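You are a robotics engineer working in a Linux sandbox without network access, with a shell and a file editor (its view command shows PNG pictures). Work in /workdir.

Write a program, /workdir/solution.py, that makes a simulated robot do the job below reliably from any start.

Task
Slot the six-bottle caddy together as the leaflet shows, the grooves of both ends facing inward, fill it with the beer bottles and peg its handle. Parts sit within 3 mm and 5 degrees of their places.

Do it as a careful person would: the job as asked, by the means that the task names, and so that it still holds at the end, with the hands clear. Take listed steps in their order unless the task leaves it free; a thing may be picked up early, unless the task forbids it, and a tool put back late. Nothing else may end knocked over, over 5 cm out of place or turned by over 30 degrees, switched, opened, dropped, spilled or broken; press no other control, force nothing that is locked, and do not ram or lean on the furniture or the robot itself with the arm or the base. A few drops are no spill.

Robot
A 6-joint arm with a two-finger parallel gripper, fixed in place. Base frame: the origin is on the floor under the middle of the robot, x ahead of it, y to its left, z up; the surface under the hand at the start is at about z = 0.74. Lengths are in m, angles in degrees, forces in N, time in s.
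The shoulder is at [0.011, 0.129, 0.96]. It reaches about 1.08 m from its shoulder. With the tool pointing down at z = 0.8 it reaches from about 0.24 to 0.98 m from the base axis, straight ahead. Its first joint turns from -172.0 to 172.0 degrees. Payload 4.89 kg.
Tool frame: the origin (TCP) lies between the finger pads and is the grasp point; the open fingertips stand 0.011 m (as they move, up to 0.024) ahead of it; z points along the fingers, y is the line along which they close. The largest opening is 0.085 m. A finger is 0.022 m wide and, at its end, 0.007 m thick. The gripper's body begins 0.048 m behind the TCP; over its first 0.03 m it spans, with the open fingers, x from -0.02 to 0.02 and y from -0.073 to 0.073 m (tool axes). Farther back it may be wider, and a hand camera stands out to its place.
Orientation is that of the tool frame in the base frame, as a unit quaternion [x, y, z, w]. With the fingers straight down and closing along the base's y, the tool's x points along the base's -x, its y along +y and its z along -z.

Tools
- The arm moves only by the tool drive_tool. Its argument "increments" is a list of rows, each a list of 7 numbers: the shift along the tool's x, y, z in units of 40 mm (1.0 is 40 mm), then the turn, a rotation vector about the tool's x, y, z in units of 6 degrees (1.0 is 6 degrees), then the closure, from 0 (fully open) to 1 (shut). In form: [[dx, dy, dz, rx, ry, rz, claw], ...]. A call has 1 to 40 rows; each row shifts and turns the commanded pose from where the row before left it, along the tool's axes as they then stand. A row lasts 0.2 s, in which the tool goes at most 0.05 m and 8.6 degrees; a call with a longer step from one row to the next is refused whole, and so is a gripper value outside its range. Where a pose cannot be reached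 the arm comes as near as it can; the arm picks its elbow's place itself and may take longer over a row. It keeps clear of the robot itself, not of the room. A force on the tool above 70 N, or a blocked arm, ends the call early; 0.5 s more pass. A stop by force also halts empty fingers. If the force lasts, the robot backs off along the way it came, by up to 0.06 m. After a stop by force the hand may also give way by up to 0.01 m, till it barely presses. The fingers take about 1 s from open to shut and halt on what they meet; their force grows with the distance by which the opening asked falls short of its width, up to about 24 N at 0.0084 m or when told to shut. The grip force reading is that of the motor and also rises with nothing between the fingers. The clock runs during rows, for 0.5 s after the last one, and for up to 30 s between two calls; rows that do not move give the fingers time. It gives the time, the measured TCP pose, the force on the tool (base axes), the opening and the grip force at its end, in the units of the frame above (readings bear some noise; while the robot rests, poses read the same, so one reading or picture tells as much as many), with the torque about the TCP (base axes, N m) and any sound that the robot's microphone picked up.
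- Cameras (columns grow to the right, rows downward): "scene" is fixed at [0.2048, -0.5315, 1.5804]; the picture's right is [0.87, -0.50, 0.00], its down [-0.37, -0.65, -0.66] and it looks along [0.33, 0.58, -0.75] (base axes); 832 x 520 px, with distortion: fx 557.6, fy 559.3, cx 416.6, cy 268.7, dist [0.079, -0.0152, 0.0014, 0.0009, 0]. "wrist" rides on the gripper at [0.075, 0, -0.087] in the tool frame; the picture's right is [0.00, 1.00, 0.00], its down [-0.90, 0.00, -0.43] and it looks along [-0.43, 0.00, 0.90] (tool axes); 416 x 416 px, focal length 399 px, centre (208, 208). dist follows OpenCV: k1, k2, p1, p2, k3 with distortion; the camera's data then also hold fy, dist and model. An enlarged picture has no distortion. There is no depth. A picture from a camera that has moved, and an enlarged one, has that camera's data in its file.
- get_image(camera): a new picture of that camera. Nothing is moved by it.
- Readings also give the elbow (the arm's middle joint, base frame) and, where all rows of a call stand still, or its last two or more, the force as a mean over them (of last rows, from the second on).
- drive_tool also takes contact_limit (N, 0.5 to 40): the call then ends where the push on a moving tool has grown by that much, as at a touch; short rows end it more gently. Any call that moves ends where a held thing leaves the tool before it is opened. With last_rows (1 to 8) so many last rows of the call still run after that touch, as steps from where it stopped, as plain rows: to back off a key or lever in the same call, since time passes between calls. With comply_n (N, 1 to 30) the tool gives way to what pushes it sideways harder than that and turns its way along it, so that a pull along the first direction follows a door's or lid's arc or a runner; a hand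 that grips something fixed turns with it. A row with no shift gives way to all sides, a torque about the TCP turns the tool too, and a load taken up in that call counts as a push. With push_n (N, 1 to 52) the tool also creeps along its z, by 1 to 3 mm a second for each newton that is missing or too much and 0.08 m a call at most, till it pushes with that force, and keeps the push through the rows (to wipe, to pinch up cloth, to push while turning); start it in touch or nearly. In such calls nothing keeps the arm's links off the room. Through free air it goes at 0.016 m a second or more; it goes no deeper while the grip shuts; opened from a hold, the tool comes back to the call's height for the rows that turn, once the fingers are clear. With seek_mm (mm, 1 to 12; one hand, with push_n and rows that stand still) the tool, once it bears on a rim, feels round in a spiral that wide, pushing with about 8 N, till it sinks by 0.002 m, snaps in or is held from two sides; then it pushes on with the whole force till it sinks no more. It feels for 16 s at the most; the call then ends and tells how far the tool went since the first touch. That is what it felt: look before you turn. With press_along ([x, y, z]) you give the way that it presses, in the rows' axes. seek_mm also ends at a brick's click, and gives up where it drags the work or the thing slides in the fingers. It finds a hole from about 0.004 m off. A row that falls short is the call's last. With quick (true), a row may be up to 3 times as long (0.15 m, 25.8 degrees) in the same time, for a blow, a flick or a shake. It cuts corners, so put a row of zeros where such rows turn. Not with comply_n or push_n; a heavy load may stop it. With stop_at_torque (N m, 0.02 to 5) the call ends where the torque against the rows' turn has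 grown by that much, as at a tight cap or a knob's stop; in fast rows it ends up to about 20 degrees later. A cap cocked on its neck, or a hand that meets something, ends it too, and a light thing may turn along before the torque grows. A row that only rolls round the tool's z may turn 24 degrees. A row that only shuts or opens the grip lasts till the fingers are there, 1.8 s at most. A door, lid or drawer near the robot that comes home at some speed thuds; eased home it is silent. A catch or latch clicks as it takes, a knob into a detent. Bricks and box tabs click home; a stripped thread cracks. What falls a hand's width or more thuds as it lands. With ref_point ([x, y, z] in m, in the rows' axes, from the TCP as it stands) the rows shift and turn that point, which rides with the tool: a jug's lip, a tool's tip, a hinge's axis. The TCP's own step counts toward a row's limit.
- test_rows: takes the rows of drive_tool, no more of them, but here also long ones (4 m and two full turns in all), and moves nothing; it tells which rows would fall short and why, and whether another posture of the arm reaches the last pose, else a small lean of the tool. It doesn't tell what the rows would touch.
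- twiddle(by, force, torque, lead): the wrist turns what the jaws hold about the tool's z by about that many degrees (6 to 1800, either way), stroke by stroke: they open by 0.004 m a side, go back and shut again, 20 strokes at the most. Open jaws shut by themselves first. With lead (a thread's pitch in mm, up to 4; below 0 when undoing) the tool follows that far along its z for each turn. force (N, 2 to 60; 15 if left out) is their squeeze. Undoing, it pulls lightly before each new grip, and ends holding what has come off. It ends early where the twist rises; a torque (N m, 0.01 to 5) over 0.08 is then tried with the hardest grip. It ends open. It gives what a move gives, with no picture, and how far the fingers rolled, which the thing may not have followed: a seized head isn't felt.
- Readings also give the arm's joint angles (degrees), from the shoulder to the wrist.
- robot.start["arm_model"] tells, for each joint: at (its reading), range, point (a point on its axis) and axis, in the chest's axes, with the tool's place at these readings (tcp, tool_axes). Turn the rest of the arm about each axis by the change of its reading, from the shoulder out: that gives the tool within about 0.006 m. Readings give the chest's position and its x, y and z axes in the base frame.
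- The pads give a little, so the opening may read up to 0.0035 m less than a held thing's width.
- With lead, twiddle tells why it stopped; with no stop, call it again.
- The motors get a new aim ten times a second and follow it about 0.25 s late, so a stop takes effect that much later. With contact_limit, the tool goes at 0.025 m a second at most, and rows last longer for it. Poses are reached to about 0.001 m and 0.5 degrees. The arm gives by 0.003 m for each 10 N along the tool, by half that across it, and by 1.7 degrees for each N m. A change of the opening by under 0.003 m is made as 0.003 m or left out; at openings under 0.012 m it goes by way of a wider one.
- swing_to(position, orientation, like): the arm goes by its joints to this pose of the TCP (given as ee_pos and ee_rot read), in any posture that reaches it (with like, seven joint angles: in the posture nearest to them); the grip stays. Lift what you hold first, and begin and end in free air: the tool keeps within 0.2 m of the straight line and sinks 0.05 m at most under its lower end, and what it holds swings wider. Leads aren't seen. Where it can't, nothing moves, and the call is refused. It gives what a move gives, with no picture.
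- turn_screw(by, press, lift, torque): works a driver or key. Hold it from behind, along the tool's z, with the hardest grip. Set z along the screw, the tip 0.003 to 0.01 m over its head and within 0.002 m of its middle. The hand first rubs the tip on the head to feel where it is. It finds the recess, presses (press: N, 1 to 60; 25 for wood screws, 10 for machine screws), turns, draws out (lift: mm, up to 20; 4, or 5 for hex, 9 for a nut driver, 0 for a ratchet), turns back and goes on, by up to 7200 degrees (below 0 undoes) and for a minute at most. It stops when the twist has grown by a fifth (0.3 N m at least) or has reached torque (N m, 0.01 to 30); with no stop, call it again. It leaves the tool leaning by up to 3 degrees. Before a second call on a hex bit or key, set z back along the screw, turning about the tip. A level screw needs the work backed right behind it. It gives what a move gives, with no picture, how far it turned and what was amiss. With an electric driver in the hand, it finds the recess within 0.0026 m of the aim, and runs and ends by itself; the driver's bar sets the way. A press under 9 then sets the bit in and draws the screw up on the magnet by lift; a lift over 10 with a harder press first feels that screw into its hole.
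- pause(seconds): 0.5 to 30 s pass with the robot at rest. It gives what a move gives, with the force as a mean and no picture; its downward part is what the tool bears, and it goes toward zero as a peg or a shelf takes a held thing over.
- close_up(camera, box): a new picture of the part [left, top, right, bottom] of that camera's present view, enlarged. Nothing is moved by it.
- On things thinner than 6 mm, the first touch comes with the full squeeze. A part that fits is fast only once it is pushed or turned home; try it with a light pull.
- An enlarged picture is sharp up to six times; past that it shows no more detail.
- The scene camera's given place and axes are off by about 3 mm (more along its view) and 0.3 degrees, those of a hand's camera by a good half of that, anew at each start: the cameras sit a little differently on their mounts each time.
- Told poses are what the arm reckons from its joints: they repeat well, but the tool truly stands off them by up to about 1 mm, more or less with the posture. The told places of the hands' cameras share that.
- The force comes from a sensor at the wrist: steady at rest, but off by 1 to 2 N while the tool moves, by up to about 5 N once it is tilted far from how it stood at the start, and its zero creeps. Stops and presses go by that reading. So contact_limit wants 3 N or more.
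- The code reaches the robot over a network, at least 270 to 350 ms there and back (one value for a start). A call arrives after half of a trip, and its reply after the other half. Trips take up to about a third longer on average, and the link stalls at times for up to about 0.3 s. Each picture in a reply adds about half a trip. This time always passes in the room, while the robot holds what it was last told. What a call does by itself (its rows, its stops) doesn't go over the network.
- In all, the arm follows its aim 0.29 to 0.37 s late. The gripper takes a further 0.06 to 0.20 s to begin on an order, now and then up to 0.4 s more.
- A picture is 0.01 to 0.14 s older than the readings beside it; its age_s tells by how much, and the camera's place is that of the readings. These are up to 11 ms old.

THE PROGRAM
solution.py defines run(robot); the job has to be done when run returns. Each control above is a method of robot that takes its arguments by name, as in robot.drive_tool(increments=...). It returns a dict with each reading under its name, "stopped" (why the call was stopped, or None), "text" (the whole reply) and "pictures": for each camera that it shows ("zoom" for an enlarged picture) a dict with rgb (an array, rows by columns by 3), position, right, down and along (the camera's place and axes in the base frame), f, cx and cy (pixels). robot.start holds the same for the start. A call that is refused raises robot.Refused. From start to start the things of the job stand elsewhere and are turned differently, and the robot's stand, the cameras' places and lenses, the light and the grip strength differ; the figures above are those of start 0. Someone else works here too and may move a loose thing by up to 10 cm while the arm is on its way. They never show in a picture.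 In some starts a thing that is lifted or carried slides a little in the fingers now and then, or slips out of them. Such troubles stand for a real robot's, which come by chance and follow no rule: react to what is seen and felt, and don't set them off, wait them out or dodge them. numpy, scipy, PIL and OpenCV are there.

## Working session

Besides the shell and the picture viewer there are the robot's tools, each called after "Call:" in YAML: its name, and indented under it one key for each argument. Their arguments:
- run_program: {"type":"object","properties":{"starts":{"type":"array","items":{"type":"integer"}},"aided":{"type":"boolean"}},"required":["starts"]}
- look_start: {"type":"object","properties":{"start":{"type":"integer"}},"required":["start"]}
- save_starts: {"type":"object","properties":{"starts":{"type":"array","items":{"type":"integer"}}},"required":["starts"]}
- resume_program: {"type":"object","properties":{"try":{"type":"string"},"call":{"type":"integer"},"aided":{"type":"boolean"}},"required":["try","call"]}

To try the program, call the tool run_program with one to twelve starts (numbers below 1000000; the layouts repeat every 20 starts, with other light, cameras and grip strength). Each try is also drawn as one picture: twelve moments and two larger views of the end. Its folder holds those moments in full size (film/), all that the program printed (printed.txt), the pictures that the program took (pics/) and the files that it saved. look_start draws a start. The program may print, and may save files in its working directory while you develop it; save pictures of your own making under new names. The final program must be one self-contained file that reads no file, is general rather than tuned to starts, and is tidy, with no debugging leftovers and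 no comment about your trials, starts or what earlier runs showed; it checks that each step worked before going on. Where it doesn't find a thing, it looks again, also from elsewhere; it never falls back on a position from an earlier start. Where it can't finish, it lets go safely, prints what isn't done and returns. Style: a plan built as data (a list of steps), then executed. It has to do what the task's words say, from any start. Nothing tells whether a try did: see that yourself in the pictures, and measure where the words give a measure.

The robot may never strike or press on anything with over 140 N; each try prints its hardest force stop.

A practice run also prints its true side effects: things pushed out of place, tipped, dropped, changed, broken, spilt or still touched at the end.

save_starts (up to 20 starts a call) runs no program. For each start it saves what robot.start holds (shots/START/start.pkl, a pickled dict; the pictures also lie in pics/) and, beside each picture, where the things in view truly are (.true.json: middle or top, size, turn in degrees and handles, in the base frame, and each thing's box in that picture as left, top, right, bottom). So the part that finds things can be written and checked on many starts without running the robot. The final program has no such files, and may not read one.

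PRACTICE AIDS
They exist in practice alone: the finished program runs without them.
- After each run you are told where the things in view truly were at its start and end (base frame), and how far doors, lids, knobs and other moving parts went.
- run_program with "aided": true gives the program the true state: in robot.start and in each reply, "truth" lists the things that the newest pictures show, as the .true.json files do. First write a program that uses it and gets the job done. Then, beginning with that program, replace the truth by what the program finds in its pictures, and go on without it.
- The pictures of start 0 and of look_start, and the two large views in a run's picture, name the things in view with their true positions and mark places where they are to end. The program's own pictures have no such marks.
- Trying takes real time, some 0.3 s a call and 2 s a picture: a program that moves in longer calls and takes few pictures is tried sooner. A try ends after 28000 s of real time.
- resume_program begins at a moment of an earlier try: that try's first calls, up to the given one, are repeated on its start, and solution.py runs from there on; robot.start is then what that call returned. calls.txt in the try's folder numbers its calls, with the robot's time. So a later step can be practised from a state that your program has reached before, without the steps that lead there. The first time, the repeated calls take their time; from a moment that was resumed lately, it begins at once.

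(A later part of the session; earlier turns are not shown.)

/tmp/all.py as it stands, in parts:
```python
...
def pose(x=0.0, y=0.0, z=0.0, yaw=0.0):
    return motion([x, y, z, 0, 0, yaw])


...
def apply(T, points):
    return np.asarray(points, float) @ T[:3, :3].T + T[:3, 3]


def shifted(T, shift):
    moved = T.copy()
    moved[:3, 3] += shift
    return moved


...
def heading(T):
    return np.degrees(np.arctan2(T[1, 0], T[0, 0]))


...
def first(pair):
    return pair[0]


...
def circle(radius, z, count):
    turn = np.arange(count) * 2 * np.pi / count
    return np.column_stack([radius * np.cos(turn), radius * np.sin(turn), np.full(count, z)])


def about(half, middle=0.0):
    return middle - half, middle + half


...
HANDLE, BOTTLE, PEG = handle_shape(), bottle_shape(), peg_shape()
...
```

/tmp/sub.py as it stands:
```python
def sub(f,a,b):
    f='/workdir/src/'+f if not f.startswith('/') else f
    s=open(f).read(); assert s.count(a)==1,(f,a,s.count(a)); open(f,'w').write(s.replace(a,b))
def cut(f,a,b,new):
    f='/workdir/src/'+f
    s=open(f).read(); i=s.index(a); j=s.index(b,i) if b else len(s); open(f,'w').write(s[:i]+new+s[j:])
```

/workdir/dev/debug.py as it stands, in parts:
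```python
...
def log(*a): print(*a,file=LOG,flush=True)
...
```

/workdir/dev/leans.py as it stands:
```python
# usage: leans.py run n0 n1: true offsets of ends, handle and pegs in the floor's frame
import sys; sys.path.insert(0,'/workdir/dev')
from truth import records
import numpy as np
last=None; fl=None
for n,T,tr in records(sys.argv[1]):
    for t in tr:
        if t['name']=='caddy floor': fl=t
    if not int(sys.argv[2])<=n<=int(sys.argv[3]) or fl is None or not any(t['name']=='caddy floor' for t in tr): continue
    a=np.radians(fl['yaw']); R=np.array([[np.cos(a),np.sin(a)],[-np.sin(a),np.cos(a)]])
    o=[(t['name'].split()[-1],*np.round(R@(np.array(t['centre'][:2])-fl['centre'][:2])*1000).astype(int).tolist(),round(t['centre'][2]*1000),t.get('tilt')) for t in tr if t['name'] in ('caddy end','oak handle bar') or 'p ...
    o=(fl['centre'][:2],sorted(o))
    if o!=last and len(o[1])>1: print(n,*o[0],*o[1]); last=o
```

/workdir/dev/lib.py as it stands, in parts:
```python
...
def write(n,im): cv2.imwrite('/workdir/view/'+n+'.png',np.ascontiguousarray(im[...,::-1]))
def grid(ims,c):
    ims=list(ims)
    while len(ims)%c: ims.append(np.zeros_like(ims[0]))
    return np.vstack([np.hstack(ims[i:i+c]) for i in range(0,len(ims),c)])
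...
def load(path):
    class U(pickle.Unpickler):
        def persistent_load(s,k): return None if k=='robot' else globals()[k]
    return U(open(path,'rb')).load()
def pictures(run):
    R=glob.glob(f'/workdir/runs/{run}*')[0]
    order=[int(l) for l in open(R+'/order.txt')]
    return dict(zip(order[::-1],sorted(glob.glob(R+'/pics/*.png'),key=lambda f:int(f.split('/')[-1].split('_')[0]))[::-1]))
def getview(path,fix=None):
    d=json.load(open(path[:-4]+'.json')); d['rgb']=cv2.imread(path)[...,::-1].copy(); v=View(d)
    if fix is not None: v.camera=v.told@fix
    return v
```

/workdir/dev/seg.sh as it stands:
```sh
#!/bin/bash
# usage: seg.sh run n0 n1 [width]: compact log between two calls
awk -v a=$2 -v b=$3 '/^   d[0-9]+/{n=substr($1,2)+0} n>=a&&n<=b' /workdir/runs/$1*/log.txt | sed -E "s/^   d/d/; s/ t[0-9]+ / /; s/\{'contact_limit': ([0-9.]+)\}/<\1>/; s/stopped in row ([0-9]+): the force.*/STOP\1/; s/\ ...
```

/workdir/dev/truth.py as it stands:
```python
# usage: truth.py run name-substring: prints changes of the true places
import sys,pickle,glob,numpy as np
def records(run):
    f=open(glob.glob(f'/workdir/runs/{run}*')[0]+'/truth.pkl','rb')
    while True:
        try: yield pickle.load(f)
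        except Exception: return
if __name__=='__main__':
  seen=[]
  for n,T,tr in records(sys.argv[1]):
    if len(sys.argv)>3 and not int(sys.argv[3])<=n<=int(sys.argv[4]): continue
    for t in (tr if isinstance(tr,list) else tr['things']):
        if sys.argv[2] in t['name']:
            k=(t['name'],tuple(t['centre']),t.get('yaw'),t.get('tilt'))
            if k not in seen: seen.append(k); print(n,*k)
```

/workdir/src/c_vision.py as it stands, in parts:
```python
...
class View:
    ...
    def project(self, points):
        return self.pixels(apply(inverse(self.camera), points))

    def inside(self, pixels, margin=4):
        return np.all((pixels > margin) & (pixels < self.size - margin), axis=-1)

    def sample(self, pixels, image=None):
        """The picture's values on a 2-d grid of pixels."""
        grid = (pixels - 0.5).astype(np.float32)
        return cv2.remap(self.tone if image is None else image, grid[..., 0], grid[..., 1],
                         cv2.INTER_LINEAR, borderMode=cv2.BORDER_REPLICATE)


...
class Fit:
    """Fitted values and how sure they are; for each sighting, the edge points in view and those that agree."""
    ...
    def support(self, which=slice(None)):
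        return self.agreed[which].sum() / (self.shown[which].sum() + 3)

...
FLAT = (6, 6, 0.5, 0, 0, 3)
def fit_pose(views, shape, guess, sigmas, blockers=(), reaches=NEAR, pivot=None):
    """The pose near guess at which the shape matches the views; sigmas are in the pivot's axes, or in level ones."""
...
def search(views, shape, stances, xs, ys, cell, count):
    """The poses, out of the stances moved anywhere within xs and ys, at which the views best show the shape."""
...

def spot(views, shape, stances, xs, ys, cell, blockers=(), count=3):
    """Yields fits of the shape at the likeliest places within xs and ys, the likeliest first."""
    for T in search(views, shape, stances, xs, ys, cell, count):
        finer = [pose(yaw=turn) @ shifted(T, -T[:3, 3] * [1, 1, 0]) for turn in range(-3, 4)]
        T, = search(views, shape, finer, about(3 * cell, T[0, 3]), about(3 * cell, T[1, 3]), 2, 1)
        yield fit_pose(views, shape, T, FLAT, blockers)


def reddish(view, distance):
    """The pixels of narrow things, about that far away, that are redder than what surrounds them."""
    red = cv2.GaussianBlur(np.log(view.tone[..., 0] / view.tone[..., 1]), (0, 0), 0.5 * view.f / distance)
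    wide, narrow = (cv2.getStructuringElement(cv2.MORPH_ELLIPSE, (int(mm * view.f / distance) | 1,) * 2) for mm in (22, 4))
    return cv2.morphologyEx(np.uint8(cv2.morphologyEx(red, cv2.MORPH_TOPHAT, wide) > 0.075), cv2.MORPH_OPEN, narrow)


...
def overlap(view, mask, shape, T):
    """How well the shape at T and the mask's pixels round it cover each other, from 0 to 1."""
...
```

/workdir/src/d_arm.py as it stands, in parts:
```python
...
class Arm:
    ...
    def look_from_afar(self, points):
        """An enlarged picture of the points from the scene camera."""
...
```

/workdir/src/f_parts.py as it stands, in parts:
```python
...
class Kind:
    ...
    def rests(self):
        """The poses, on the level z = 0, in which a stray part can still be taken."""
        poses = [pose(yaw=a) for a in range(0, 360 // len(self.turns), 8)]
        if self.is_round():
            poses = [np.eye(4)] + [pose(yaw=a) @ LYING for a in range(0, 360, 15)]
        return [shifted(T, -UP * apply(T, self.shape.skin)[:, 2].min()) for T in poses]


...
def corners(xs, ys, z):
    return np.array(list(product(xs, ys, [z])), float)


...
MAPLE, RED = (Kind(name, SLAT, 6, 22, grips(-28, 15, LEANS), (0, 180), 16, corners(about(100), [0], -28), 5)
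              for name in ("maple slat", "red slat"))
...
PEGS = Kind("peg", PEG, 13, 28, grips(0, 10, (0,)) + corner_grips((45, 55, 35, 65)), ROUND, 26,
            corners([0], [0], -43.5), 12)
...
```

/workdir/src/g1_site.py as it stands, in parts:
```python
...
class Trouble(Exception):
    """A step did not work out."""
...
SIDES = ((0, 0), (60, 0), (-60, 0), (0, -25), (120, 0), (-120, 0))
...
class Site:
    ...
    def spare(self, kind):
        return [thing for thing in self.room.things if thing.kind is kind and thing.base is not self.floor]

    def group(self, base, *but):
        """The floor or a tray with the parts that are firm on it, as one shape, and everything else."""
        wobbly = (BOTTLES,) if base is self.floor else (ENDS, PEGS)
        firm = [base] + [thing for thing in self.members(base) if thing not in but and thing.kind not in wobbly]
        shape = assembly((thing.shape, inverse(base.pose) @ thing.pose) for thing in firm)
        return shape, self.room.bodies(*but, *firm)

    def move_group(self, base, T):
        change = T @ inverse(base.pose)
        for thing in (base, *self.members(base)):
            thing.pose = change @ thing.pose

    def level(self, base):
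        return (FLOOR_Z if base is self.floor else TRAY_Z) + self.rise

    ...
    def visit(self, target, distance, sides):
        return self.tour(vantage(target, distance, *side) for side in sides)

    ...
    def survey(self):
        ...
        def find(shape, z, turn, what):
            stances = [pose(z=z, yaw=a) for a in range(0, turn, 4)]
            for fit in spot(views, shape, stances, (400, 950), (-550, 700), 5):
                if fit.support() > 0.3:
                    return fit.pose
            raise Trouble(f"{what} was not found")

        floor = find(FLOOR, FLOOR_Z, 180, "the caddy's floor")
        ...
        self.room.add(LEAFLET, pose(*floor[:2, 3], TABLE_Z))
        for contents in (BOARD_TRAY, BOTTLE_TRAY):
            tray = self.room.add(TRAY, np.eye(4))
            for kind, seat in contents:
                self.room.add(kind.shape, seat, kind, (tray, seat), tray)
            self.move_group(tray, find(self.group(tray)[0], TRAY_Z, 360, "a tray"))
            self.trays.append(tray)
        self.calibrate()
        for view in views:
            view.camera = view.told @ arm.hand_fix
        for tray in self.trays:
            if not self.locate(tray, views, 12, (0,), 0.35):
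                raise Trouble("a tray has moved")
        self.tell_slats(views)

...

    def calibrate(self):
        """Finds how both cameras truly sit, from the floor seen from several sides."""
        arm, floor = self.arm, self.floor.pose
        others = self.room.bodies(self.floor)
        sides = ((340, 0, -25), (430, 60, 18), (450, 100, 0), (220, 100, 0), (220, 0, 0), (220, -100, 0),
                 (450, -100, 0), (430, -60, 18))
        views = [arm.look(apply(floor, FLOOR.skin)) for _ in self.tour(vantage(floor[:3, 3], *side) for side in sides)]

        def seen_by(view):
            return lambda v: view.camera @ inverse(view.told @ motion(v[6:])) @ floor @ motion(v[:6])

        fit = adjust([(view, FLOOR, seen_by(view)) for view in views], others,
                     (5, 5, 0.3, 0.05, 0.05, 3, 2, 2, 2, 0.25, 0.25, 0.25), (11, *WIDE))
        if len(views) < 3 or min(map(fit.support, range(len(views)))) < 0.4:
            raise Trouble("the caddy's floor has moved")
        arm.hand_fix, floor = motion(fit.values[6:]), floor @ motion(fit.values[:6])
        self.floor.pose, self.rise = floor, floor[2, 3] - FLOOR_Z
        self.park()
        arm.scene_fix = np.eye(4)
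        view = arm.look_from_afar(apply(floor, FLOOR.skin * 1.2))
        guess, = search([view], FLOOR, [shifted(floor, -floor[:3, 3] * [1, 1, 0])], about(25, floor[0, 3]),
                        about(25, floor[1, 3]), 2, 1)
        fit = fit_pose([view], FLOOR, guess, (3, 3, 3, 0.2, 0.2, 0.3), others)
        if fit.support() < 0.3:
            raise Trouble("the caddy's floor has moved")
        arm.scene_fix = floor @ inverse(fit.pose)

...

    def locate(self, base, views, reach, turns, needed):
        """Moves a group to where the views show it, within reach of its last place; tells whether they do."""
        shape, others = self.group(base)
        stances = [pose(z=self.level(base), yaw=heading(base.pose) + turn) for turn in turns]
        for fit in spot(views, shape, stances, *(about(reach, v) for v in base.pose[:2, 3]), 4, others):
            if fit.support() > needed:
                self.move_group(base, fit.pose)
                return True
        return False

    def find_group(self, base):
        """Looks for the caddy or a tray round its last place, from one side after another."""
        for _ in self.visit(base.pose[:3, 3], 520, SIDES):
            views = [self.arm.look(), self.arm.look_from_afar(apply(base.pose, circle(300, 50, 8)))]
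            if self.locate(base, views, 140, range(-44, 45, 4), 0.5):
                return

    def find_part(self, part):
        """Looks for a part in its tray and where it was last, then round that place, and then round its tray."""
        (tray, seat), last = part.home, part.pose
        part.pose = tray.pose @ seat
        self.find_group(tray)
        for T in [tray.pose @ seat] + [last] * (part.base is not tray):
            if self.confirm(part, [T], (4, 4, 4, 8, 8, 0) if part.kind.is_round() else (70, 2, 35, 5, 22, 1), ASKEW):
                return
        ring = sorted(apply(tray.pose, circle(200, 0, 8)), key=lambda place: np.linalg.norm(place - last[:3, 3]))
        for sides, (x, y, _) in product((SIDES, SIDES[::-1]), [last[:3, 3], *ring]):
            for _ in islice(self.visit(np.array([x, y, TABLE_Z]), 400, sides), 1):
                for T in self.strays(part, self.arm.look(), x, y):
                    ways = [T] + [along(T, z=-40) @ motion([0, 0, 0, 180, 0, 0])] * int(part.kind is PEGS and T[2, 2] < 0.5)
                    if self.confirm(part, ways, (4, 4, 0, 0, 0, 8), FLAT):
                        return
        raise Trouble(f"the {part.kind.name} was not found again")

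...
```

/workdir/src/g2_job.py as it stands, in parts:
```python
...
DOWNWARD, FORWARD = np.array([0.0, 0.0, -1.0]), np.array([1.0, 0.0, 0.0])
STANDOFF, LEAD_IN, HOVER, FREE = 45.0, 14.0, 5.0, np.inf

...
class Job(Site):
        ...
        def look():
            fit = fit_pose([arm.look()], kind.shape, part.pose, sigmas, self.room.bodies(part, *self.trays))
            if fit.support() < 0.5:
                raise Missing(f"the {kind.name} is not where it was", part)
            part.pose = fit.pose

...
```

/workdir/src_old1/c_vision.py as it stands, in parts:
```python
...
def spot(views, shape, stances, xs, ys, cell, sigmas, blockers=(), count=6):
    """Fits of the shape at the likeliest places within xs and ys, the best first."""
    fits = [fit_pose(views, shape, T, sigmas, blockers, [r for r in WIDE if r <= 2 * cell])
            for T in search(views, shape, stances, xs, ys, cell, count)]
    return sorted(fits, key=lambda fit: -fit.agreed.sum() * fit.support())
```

View /workdir/view/p.png

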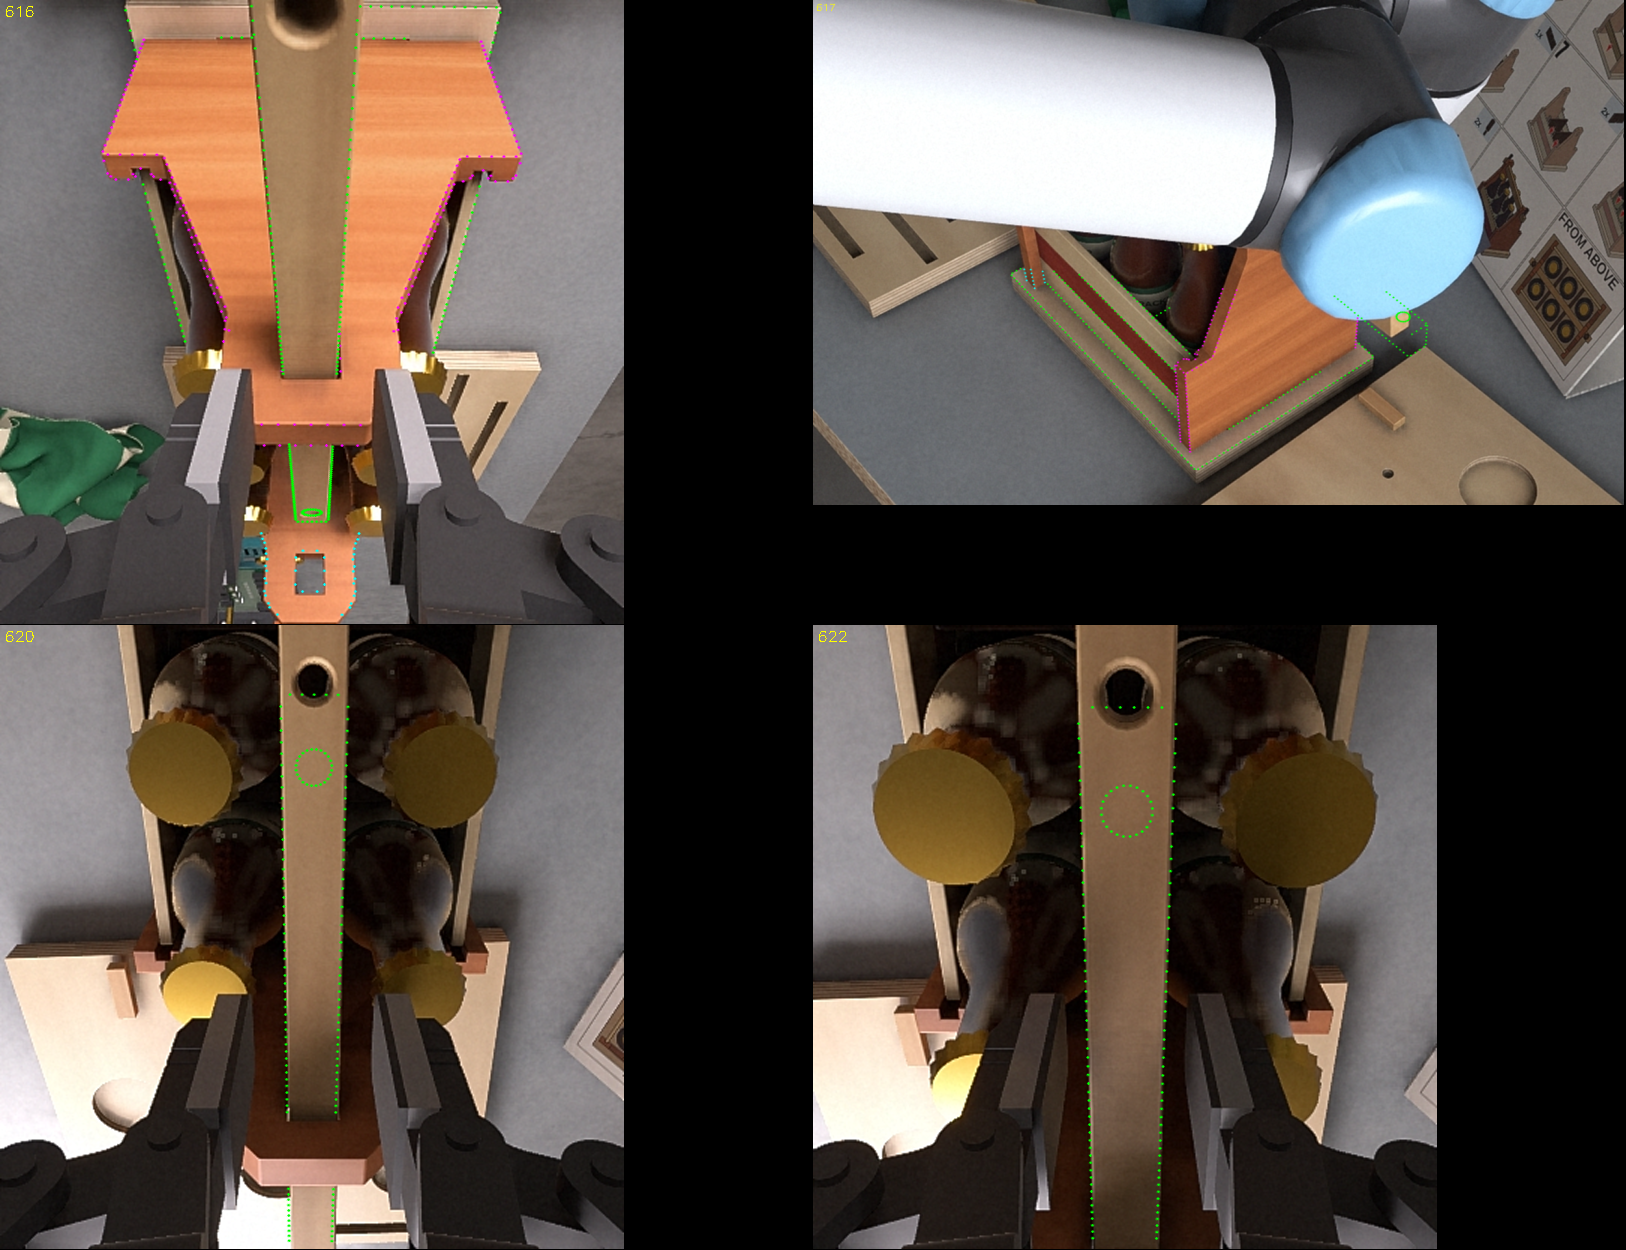

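```bash
cd /workdir; awk '$1>1015 && $1<1135' runs/031_start60/order.txt | tr '\n' ' '; python3 dev/leans.py 031_start60 1016 1170 | head -30; dev/seg.sh 031_start60 1016 1045 200 | cut -c1-190;  dev/seg.sh 031_start60 1106 1170 200 | grep -E "feel|r2" | tail -12
```

```text
1017 1018 1019 1020 1022 1024 1026 1027 1029 1031 1032 1041 1042 1049 1050 1056 1057 1063 1064 1071 1072 1078 1079 1085 1086 1090 1096 1097 1101 1107 1108 1110 1111 1115 1116 1123 1124 1130 1131 1017 0.63 0.085 ('end', -107, -1, 852, 3) ('end', 102, 0, 852, 0)
1029 0.63 0.085 ('end', -107, -1, 852, 2) ('end', 101, 0, 852, 0)
1031 0.63 0.085 ('end', -107, -1, 852, 2) ('end', 100, 0, 852, 2)
1041 0.63 0.085 ('end', -106, -1, 852, 2) ('end', 107, -1, 852, 3)
1049 0.63 0.085 ('end', -106, -1, 852, 2) ('end', 106, 0, 852, 3)
1050 0.63 0.085 ('end', -106, -1, 852, 2) ('end', 106, 0, 852, 2)
1056 0.63 0.085 ('end', -106, -1, 852, 1) ('end', 107, 1, 852, 3)
1063 0.63 0.085 ('end', -105, -1, 852, 1) ('end', 102, 0, 852, 0)
1071 0.63 0.085 ('end', -105, -1, 852, 1) ('end', 107, 1, 852, 3)
1078 0.63 0.085 ('end', -105, -1, 852, 1) ('end', 106, 0, 852, 3)
1085 0.63 0.085 ('end', -105, -1, 852, 1) ('end', 101, 0, 852, 0)
1090 0.63 0.085 ('end', -105, -1, 852, 1) ('end', 102, 1, 855, 0)
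1096 0.631 0.085 ('end', -104, -1, 852, 1) ('end', 108, 0, 856, 3)
1101 0.631 0.086 ('end', -102, 0, 852, 0) ('end', 103, 0, 852, 0)
1107 0.631 0.086 ('end', -103, 0, 852, 1) ('end', 108, 0, 852, 3)
1110 0.631 0.086 ('end', -103, 0, 852, 1) ('end', 109, 1, 852, 3)
1111 0.631 0.086 ('end', -103, 0, 852, 1) ('end', 109, 0, 852, 3)
1115 0.631 0.086 ('end', -104, 0, 852, 1) ('end', 102, 1, 852, 0)
1123 0.631 0.086 ('end', -104, 0, 852, 1) ('end', 108, 0, 852, 3)
1124 0.631 0.086 ('end', -103, 0, 852, 1) ('end', 108, 0, 852, 3)
1137 0.631 0.086 ('end', -104, 0, 852, 1) ('end', 107, 1, 852, 2)
1140 0.631 0.086 ('end', -103, 0, 852, 1) ('end', 107, 1, 852, 2)
1146 0.631 0.086 ('end', -104, 0, 852, 1) ('end', 108, 1, 852, 3)
1147 0.631 0.085 ('end', -105, -1, 852, 1) ('end', 108, 0, 852, 3)
1158 0.631 0.085 ('end', -105, -1, 852, 1) ('end', 102, 0, 852, 0)
1168 0.631 0.085 ('end', -104, -1, 852, 1) ('end', 102, 0, 852, 0)
d1016 r6 [505.4 21.3 991.5] F [0.4 -0.4 0.1] M [-0.02 -0.02 0.03] w26.0 
STEP 19 handle, second end call 1016 real 1747 cpu 111
 fit [1019, 1020] [0.01 -0.14 0.13 -0.01 0. -0.05] [0.02 -0.1 0. 0.03 -0.09 -0.01] [0.1 -0.13 0. 0. 0.25 0.07] [0.09 -0.11 -0.07 -0.06 -0. -0.01] sup [0.78 0.95 0.78 0.88 0.89 0.86 0.99 0.98
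 holes [-6.02 205.5] [-95.02 -0.71 0.55 0.03 5.32 0.07] [array([0.03, -0.32, -0.07, 0.03, -2.61, 0.04]), array([0.09, -0.08, -0.08, 0. , 0.06, 0.12])]
d1021 r40 [609.7 72.6 993.8] F [-0.5 -0.2 -0.2] M [-0.04 -0. 0.02] w26.0 
 fit [1022] [1.54 0.41 -0.01 0. 0. 0.17] sup [0.89] [147] 0.0s
d1023 r10 [606.1 72.3 947.5] F [-0.5 0.6 -0.4] M [-0.05 -0. 0.02] w26.0 <6> 
 fit [1024] [0.36 -0.03 0.03 0. -0.14 -0.06] sup [0.98] [138] 0.1s
d1025 r1 [606.1 72.3 947.7] F [-0.5 0.8 -0.6] M [-0.04 -0.01 0.01] w15.3 
 fit [1026, 1027] [0.78 0.67 0.33 0. -0. -0.01] [0.02 -0.09 0. 0.02 0.29 -0.] [0.06 0.04 -0. -0.02 0.36 -0.01] [0.18 0.05 -0.04 -0.01 -0.36 -0.08] sup [0.87 0.98 0. 0.79 0.71 0.82 0.97 0.91]
d1028 r7 [604.3 71.5 953.6] F [-1. 0.1 0.2] M [-0.02 0.11 -0.01] w15.3 
 align 1029 [-0.12 -0.57 0.38]
d1030 r15 [655. 97.4 953.3] F [-0.6 -0.6 -0.3] M [-0.06 0.02 0.01] w14.8 <4.0> 
 advance 39.0 -> 38.4
 fit [1031, 1032] [-0.32 -0.01 0.04 -0. 0. 0.29] [-0.25 -0.08 0. 0.01 -0.22 -0.04] [0.09 -0.04 0. -0.01 0.39 -0.01] [0.19 0.16 -0.06 -0. -0.5 -0.06] sup [0.87 0.92 0.78 0.82 0. 0.87 0.97 0.9
d1033 r4 [653.5 98. 952.5] F [0.3 -0.1 -0.2] M [-0.07 0.09 -0.01] w14.8 
d1034 r4 [653.6 97.9 952.5] F [0.3 1.1 0.7] M [-0.02 0.19 -0.07] w14.8 
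d1035 r4 [653.7 97.9 952.5] F [-0.7 -0.1 -0.4] M [-0.01 0.1 -0.01] w14.8 
d1036 r4 [653.8 97.8 952.5] F [-0.9 0.9 0.3] M [-0.03 0.14 -0.03] w14.8 
 align 1036 [0.06 0.4 -0.41]
d1037 r2 [660.6 100.9 953.1] F [-1.2 -0.7 -1.] M [-0.07 0.01 0.04] w14.8 
d1038 r2 [666.7 103.6 952.6] F [-2.2 -0.1 -0.5] M [-0.11 0.27 0.02] w14.8 
d1039 r2 [670.8 105.8 952.7] F [-3.6 -2.4 -1.3] M [-0.38 0.45 -0.02] w14.8 
 feel [0] level 34.0 left 20.1 miss [-20.13 -0.26 -0.09] felt [0. 0. 0. 0. 0. 0.]
d1040 r7 [654.8 98. 952.6] F [0.5 0.5 0.4] M [-0.06 0.04 0.03] w14.8 
 fit [1041, 1042] [-0.08 0.23 -0.04 -0.01 0. 0.03] [-0.12 -0.02 -0.01 0.01 -0.04 -0.12] [0.04 0.09 0.01 -0.04 -0.11 -0.03] [0.24 0.15 -0.03 -0. -0.53 0.03] sup [0.93 0.89 0.89 0.93 0. 0.85 0
d1043 r4 [653.3 97. 953.2] F [-1. 0.7 -1.2] M [-0. -0.03 -0.] w14.8 
d1044 r4 [653.5 97. 952.8] F [-0.7 0.1 0.2] M [-0.01 0.02 -0.02] w14.8 
 align 1044 [-0.35 -0.25 -0.01]
d1045 r2 [661.5 100.5 952.6] F [-1.7 0.6 -0.9] M [-0.03 0.17 -0.08] w14.8 
d1134 r2 [661.9 101. 951.9] F [-0.7 -1.1 0.9] M [-0.19 0.2 0.03] w14.8 
d1135 r2 [667.4 103.3 952.] F [-3.1 -0.7 -0.2] M [-0.21 0.48 -0.05] w14.8 
 feel [0] level 34.0 left 25.3 miss [-25.34 -0.19 -0.17] felt [-0. -0.21 -1.03 -0.06 0. 0.]
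d1142 r2 [662.9 100.4 953.3] F [-0.3 0.4 -0.9] M [0.08 0.2 -0.18] w14.8 
d1143 r2 [667.7 102.9 952.9] F [-2.6 0.1 -1.5] M [-0.1 0.56 -0.17] w14.8 
d1144 r2 [672.5 105.7 952.7] F [-4.1 -1.5 -0.7] M [-0.39 0.84 -0.14] w14.8 
 feel [0] level 34.0 left 19.8 miss [-19.75 0.02 -0.34] felt [-0. -0.91 0.37 -0.24 0. 0.]
d1151 r2 [661.8 101.1 953.4] F [-0.7 -0.7 -1.6] M [-0.05 -0.03 -0.] w14.8 
d1152 r2 [666.9 103.6 953.2] F [-2.2 -0.4 -1.2] M [-0.15 0.23 0.02] w14.8 
d1153 r2 [673.8 107.1 954.4] F [-0.7 0.5 -0.3] M [0.15 -0.04 -0.04] w14.8 
 feel [] level 34.0 left 17.9 miss [-17.86 -0.41 0.95] felt [0. 0.2 1.1 0.1 0. 0.]
d1154 r2 [678.5 109.7 954.3] F [-0.7 -1.1 2.3] M [-0.09 -0.21 -0.03] w14.8 <4.0> 
```

```bash
cd /workdir; dev/seg.sh 031_start44 668 720 170 | grep -v "^d"; awk '$1>668 && $1<720' runs/031_start44/order.txt | tr '\n' ' '; python3 dev/truth.py 031_start44 peg 668 700 | tail -3
```

```text
 fit [669] [-0.18 0.27 -0.07 0. 0. 0.28] sup [0.93] [64] 0.0s
TROUBLE 673 Missing('the peg slipped out of the fingers')
 fit [679, 680] sup [0.53 0.79] [160 253] 0.2s
 confirm [682, 684] [673.51 -93.63 781.89 3.11 -7.34 -3.08] [0.23 0.06] [0.12 0.2]
 confirm [686, 688] [752.29 -53. 1054.94 24.13 10.11 69.3] [0.73 0.21] [0.08 0.]
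 confirm [700, 702] [820.17 -303.66 767.17 3.47 89.95 -3.47] [0.87 0.29] [0.32 0.25]
 confirm [710, 712] [729.22 -298.21 804.09 0. 0. -8.] [0.36 0.29] [0.11 0.16]
 confirm [716, 718] [789.14 -302.41 767.06 3.7 89.94 -3.7] [0.71 0.26] [0.07 0.09]
669 672 674 675 679 680 682 684 686 688 690 692 694 696 698 700 702 704 706 708 710 712 714 716 718 669 handle peg (0.744, 0.256, 0.952) 108.0 0
672 handle peg (0.61, -0.355, 0.772) 180.0 90
674 handle peg (0.726, -0.059, 0.767) 66.0 90
```

```bash
cd /workdir; python3 dev/show.py 031_start44 690 692 694 696 698 675
```

```text
(no output)
```

View /workdir/view/p.png

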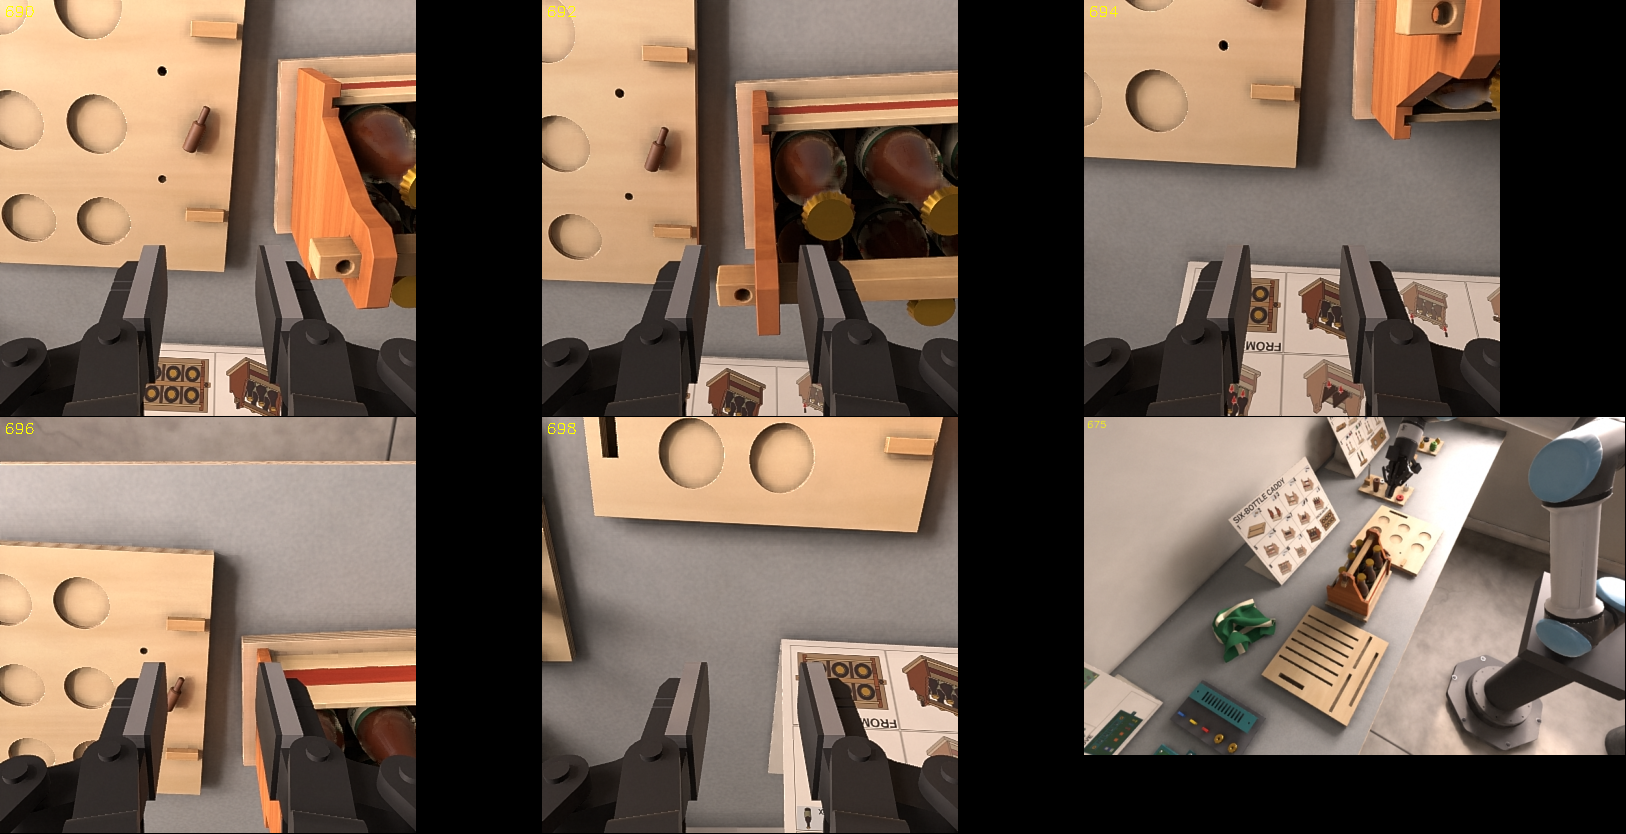

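```bash
cd /workdir; grep -c confirm runs/03*/log.txt | tr '\n' ' '; cat > /tmp/a.py <<'E'
exec(open('/workdir/dev/lib.py').read())
ims=[]
for r,n in (('031_start44',690),('031_start44',698),('031_start44',700),('031_start44',674)):
    P=pictures(r); v=getview(P[n]); d=400
    k=lambda mm:cv2.getStructuringElement(cv2.MORPH_ELLIPSE,(int(mm*v.f/d)|1,)*2)
    L=cv2.GaussianBlur(np.log(v.tone),(0,0),0.5*v.f/d)
    red=cv2.morphologyEx(L[...,0]-L[...,1],cv2.MORPH_TOPHAT,k(22))
    pur=cv2.morphologyEx(L[...,0]+L[...,2]-2*L[...,1],cv2.MORPH_TOPHAT,k(22))
    dark=cv2.morphologyEx(L[...,1],cv2.MORPH_BLACKHAT,k(22))
    g=lambda a,s:cv2.cvtColor(np.uint8(np.clip(a/s*255,0,255)),cv2.COLOR_GRAY2RGB)
    if v.rgb.shape[0]==416: ims+=[v.rgb,g(red,.15),g(pur,.15),g(dark,.5)]
    if n==690: print(v.rgb[135,197],v.rgb[135,212],v.rgb[135,170],red[135,197],pur[135,197],dark[135,197],red[135,212],pur[135,212],dark[135,212])
write('p',grid(ims[:12],4))
E
python3 /tmp/a.py
```

```text
runs/030_start40/log.txt:1 runs/030_start42/log.txt:2 runs/030_start44/log.txt:11 runs/030_start53/log.txt:3 runs/031_start42/log.txt:0 runs/031_start44/log.txt:40 runs/031_start60/log.txt:3 runs/031_start61/log.txt:4 runs/031_start62/log.txt:2 runs/031_start63/log.txt:0 runs/031_start64/log.txt:6 runs/031_start65/log.txt:2 runs/031_start66/log.txt:0 runs/031_start67/log.txt:0 runs/031_start71/log.txt:15 runs/031_start73/log.txt:2 [105  59  38] [116  73  47] [242 195 151] 0.064753294 0.06197357 0.20627952 0.016710758 0.012340546 0.11099863
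```

View /workdir/view/p.png

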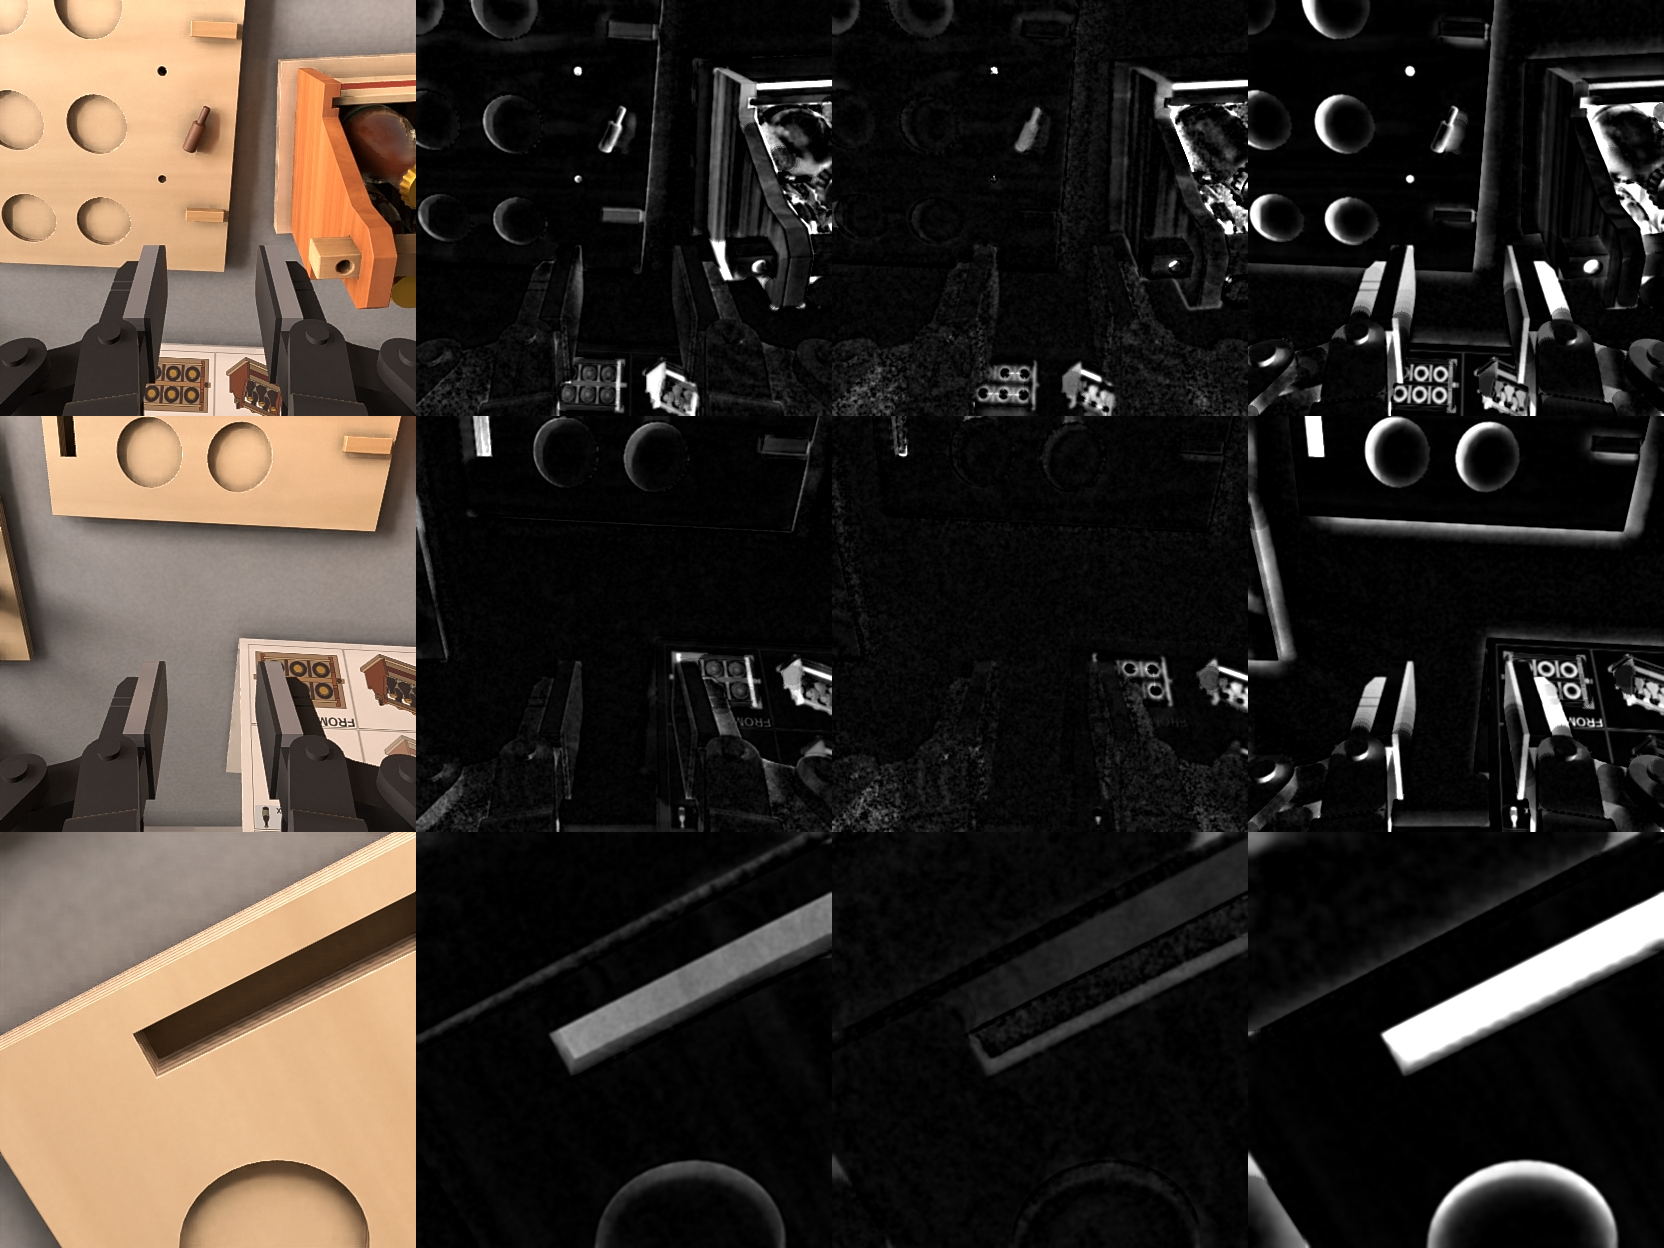

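```bash
cd /workdir; cat dev/truth.py; cat > /tmp/a.py <<'E'
exec(open('/workdir/dev/lib.py').read())
sys.path.insert(0,'/workdir/dev')
from truth import records
def mask(view,d,w,th):
    red=cv2.GaussianBlur(np.log(view.tone)@np.float32(w),(0,0),0.5*view.f/d)
    wide, narrow = (cv2.getStructuringElement(cv2.MORPH_ELLIPSE, (int(mm * view.f / d) | 1,) * 2) for mm in (22, 4))
    return cv2.morphologyEx(np.uint8(cv2.morphologyEx(red, cv2.MORPH_TOPHAT, wide) > th), cv2.MORPH_OPEN, narrow)
opts=[((1,-1,0),.075),((1,-2,1),.035),((1.25,-2.25,1),.045),((1.25,-2.25,1),.055),((1.6,-2.6,1),.055),((1.6,-2.6,1),.07)]
for R in sorted(glob.glob('runs/03*')):
    r=R.split('/')[1]; P=pictures(r); job,_=load(R+'/state1.pkl'); res={}
    for n,T,tr in records(r):
        if n not in P or 'scene' in P[n]: continue
        pegs=[t for t in tr if 'peg' in t['name'] and t['centre'][2]<.79]
        if not pegs: continue
        v=getview(P[n],job.arm.hand_fix)
        if v.rgb.shape[0]!=416 or v.f>1100: continue
        for t in pegs:
            c=np.array(t['centre'])*1000; d=np.linalg.norm(c-v.camera[:3,3])
            if not 230<d<480 or not v.inside(v.project(c[None]),40)[0] or v.project(c[None])[0,1]>235 and v.f<450: continue
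            key=('tray' if c[2]>765.5 and t['tilt']>45 or c[2]>764 and t['tilt']<45 else 'table')+('L' if t['tilt']>45 else 'S')
            if len(res.setdefault(key,[]))>=4: continue
            poses=[S for S in PEGS.rests() if (S[2,2]<.5)==(t['tilt']>45)]
            poses=[shifted(S,c-apply(S,[0,0,-21.7])) for S in poses]
            res[key].append([max(overlap(v,m,PEG,S) for S in poses) for m in [mask(v,d,*o) for o in opts]])
    for k,a in res.items(): print(r[-10:],k,len(a),np.max(a,0),np.median(a,0))
E
OMP_NUM_THREADS=1 timeout 550 python3 /tmp/a.py
```

```text
# usage: truth.py run name-substring: prints changes of the true places
import sys,pickle,glob,numpy as np
def records(run):
    f=open(glob.glob(f'/workdir/runs/{run}*')[0]+'/truth.pkl','rb')
    while True:
        try: yield pickle.load(f)
        except Exception: return
if __name__=='__main__':
  seen=[]
  for n,T,tr in records(sys.argv[1]):
    if len(sys.argv)>3 and not int(sys.argv[3])<=n<=int(sys.argv[4]): continue
    for t in (tr if isinstance(tr,list) else tr['things']):
        if sys.argv[2] in t['name']:
            k=(t['name'],tuple(t['centre']),t.get('yaw'),t.get('tilt'))
            if k not in seen: seen.append(k); print(n,*k)
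30_start40 tableS 3 [0.88 0.84 0.84 0.86 0.84 0.86] [0.88 0.83 0.83 0.85 0.84 0.86]
30_start42 trayS 4 [0.51 0.58 0.7  0.66 0.74 0.73] [0.5  0.41 0.66 0.6  0.73 0.71]
30_start44 trayS 1 [0.8  0.7  0.79 0.77 0.84 0.83] [0.8  0.7  0.79 0.77 0.84 0.83]
30_start53 trayS 3 [0.69 0.77 0.78 0.77 0.8  0.78] [0.68 0.71 0.75 0.71 0.78 0.75]
30_start53 tableL 4 [0.78 0.75 0.78 0.78 0.79 0.79] [0.73 0.66 0.75 0.75 0.74 0.75]
31_start42 trayS 4 [0.75 0.71 0.77 0.75 0.79 0.78] [0.51 0.52 0.67 0.63 0.73 0.73]
31_start44 trayS 4 [0.82 0.75 0.79 0.76 0.84 0.82] [0.78 0.73 0.77 0.74 0.8  0.77]
31_start44 tableL 4 [0.9  0.86 0.9  0.88 0.9  0.9 ] [0.87 0.82 0.86 0.86 0.86 0.87]
31_start44 trayL 4 [0.52 0.82 0.73 0.63 0.66 0.62] [0.37 0.72 0.67 0.62 0.65 0.58]
31_start60 tableS 4 [0.89 0.85 0.89 0.89 0.89 0.9 ] [0.85 0.85 0.84 0.84 0.83 0.85]
31_start60 trayS 4 [0.68 0.75 0.74 0.73 0.75 0.74] [0.53 0.66 0.71 0.67 0.73 0.72]
31_start61 trayS 4 [0.81 0.78 0.82 0.78 0.85 0.82] [0.8  0.77 0.81 0.77 0.84 0.81]
31_start62 trayS 4 [0.69 0.78 0.79 0.77 0.8  0.78] [0.64 0.7  0.73 0.71 0.75 0.73]
31_start63 trayS 4 [0.75 0.77 0.79 0.75 0.81 0.78] [0.7  0.72 0.77 0.73 0.8  0.76]
31_start64 trayS 3 [0.62 0.73 0.71 0.7  0.69 0.68] [0.61 0.7  0.69 0.68 0.69 0.68]
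31_start64 tableL 4 [0.82 0.78 0.83 0.82 0.83 0.83] [0.79 0.76 0.8  0.79 0.81 0.8 ]
31_start65 tableS 4 [0.78 0.79 0.76 0.79 0.77 0.78] [0.68 0.71 0.75 0.75 0.76 0.75]
31_start65 trayS 4 [0.69 0.71 0.75 0.73 0.78 0.75] [0.66 0.69 0.72 0.7  0.73 0.73]
31_start66 tableS 3 [0.88 0.57 0.87 0.85 0.9  0.88] [0.85 0.5  0.86 0.8  0.88 0.87]
31_start66 trayS 4 [0.67 0.78 0.77 0.75 0.75 0.75] [0.63 0.73 0.72 0.72 0.71 0.71]
31_start67 trayS 4 [0.62 0.75 0.78 0.73 0.85 0.77] [0.52 0.72 0.76 0.73 0.78 0.74]
31_start71 tableS 4 [0.78 0.74 0.74 0.73 0.77 0.8 ] [0.76 0.73 0.72 0.71 0.72 0.73]
31_start71 tableL 4 [0.79 0.75 0.79 0.8  0.79 0.79] [0.76 0.7  0.77 0.75 0.76 0.77]
31_start73 trayS 4 [0.69 0.73 0.75 0.7  0.78 0.75] [0.64 0.69 0.72 0.68 0.73 0.7 ]
31_start73 tableL 4 [0.75 0.76 0.75 0.76 0.76 0.75] [0.69 0.73 0.74 0.73 0.73 0.73]
```

```bash
cd /workdir; rm -rf src_031; cp -r src src_031; cat /tmp/sub.py; cat > /tmp/e.py <<'E'
exec(open('/tmp/sub.py').read())
sub('c_vision.py','''    """Yields fits of the shape at the likeliest places within xs and ys, the likeliest first."""
    for T in search(views, shape, stances, xs, ys, cell, count):
        finer = [pose(yaw=turn) @ shifted(T, -T[:3, 3] * [1, 1, 0]) for turn in range(-3, 4)]
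        T, = search(views, shape, finer, about(3 * cell, T[0, 3]), about(3 * cell, T[1, 3]), 2, 1)
        yield fit_pose(views, shape, T, FLAT, blockers)
''','''    """Fits of the shape at the likeliest places within xs and ys, the best first."""
    fits = []
    for T in search(views, shape, stances, xs, ys, cell, count):
        finer = [pose(yaw=turn) @ shifted(T, -T[:3, 3] * [1, 1, 0]) for turn in range(-3, 4)]
        T, = search(views, shape, finer, about(3 * cell, T[0, 3]), about(3 * cell, T[1, 3]), 2, 1)
        fits.append(fit_pose(views, shape, T, (6, 6, 3, 0, 0, 3), blockers))
        fits[-1].pose[2, 3] = T[2, 3]
    return sorted(fits, key=Fit.merit, reverse=True)
''')
sub('c_vision.py','blockers=(), count=3):','blockers=(), count=4):')
sub('c_vision.py','''that are redder than what surrounds them."""
    red = cv2.GaussianBlur(np.log(view.tone[..., 0] / view.tone[..., 1]), (0, 0), 0.5 * view.f / distance)''','''that are more wine-red than what surrounds them."""
    red = cv2.GaussianBlur(np.log(view.tone) @ np.float32([1.4, -2.4, 1]), (0, 0), 0.5 * view.f / distance)''')
sub('c_vision.py','wide) > 0.075)','wide) > 0.05)')
sub('g1_site.py','''            stances = [pose(z=z, yaw=a) for a in range(0, turn, 4)]
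            for fit in spot(views, shape, stances, (400, 950), (-550, 700), 5):
                if fit.support() > 0.3:
                    return fit.pose
            raise Trouble(f"{what} was not found")
''','''            fit = spot(views, shape, [pose(z=z, yaw=a) for a in range(0, turn, 4)], (400, 950), (-550, 700), 5)[0]
            if fit.support() < 0.3:
                raise Trouble(f"{what} was not found")
            return fit.pose
''')
cut('g1_site.py','''        for view in views:
            view.camera = view.told @ arm.hand_fix''','''    def calibrate(self):''','''        views = [self.find_group(tray) for tray in self.trays]
        if None in views:
            raise Trouble("a tray has moved")
        self.tell_slats(views[0])

    def tell_slats(self, view):
        """Two slats are clearly redder than the others."""
        def redness(slat):
            points = apply(slat.pose, corners(np.linspace(-80, 80, 9), [0], 0))
            red, green, blue = np.median(view.sample(view.project(points)[None])[0], axis=0)
            return red / (green + blue)

        slats = sorted(self.spare(MAPLE), key=redness)
        if redness(slats[-2]) < redness(slats[-3]) + 0.08:
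            raise Trouble("the red slats were not found")
        slats[-1].kind = slats[-2].kind = RED

''')
cut('g1_site.py','''    def locate(self, base''','''    def find_part(self''','''    def find_group(self, base):
        """Looks for the caddy or a tray round its last place, from one side after another; gives the view that shows it."""
        shape, others = self.group(base)
        stances = [pose(z=self.level(base), yaw=heading(base.pose) + turn) for turn in range(-44, 45, 4)]
        for _ in self.visit(base.pose[:3, 3], 520, SIDES):
            views = [self.arm.look(), self.arm.look_from_afar(apply(base.pose, circle(300, 50, 8)))]
            fit = spot(views, shape, stances, *(about(140, v) for v in base.pose[:2, 3]), 4, others)[0]
            if fit.support() > 0.5:
                self.move_group(base, fit.pose)
                return views[0]
        return None

''')
sub('g2_job.py','STANDOFF, LEAD_IN, HOVER, FREE = 45.0, 14.0, 5.0, np.inf','STANDOFF, LEAD_IN, HOVER, FREE = 45.0, 17.0, 5.0, np.inf')
E
python3 /tmp/e.py
```

```text
def sub(f,a,b):
    f='/workdir/src/'+f if not f.startswith('/') else f
    s=open(f).read(); assert s.count(a)==1,(f,a,s.count(a)); open(f,'w').write(s.replace(a,b))
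def cut(f,a,b,new):
    f='/workdir/src/'+f
    s=open(f).read(); i=s.index(a); j=s.index(b,i) if b else len(s); open(f,'w').write(s[:i]+new+s[j:])
```

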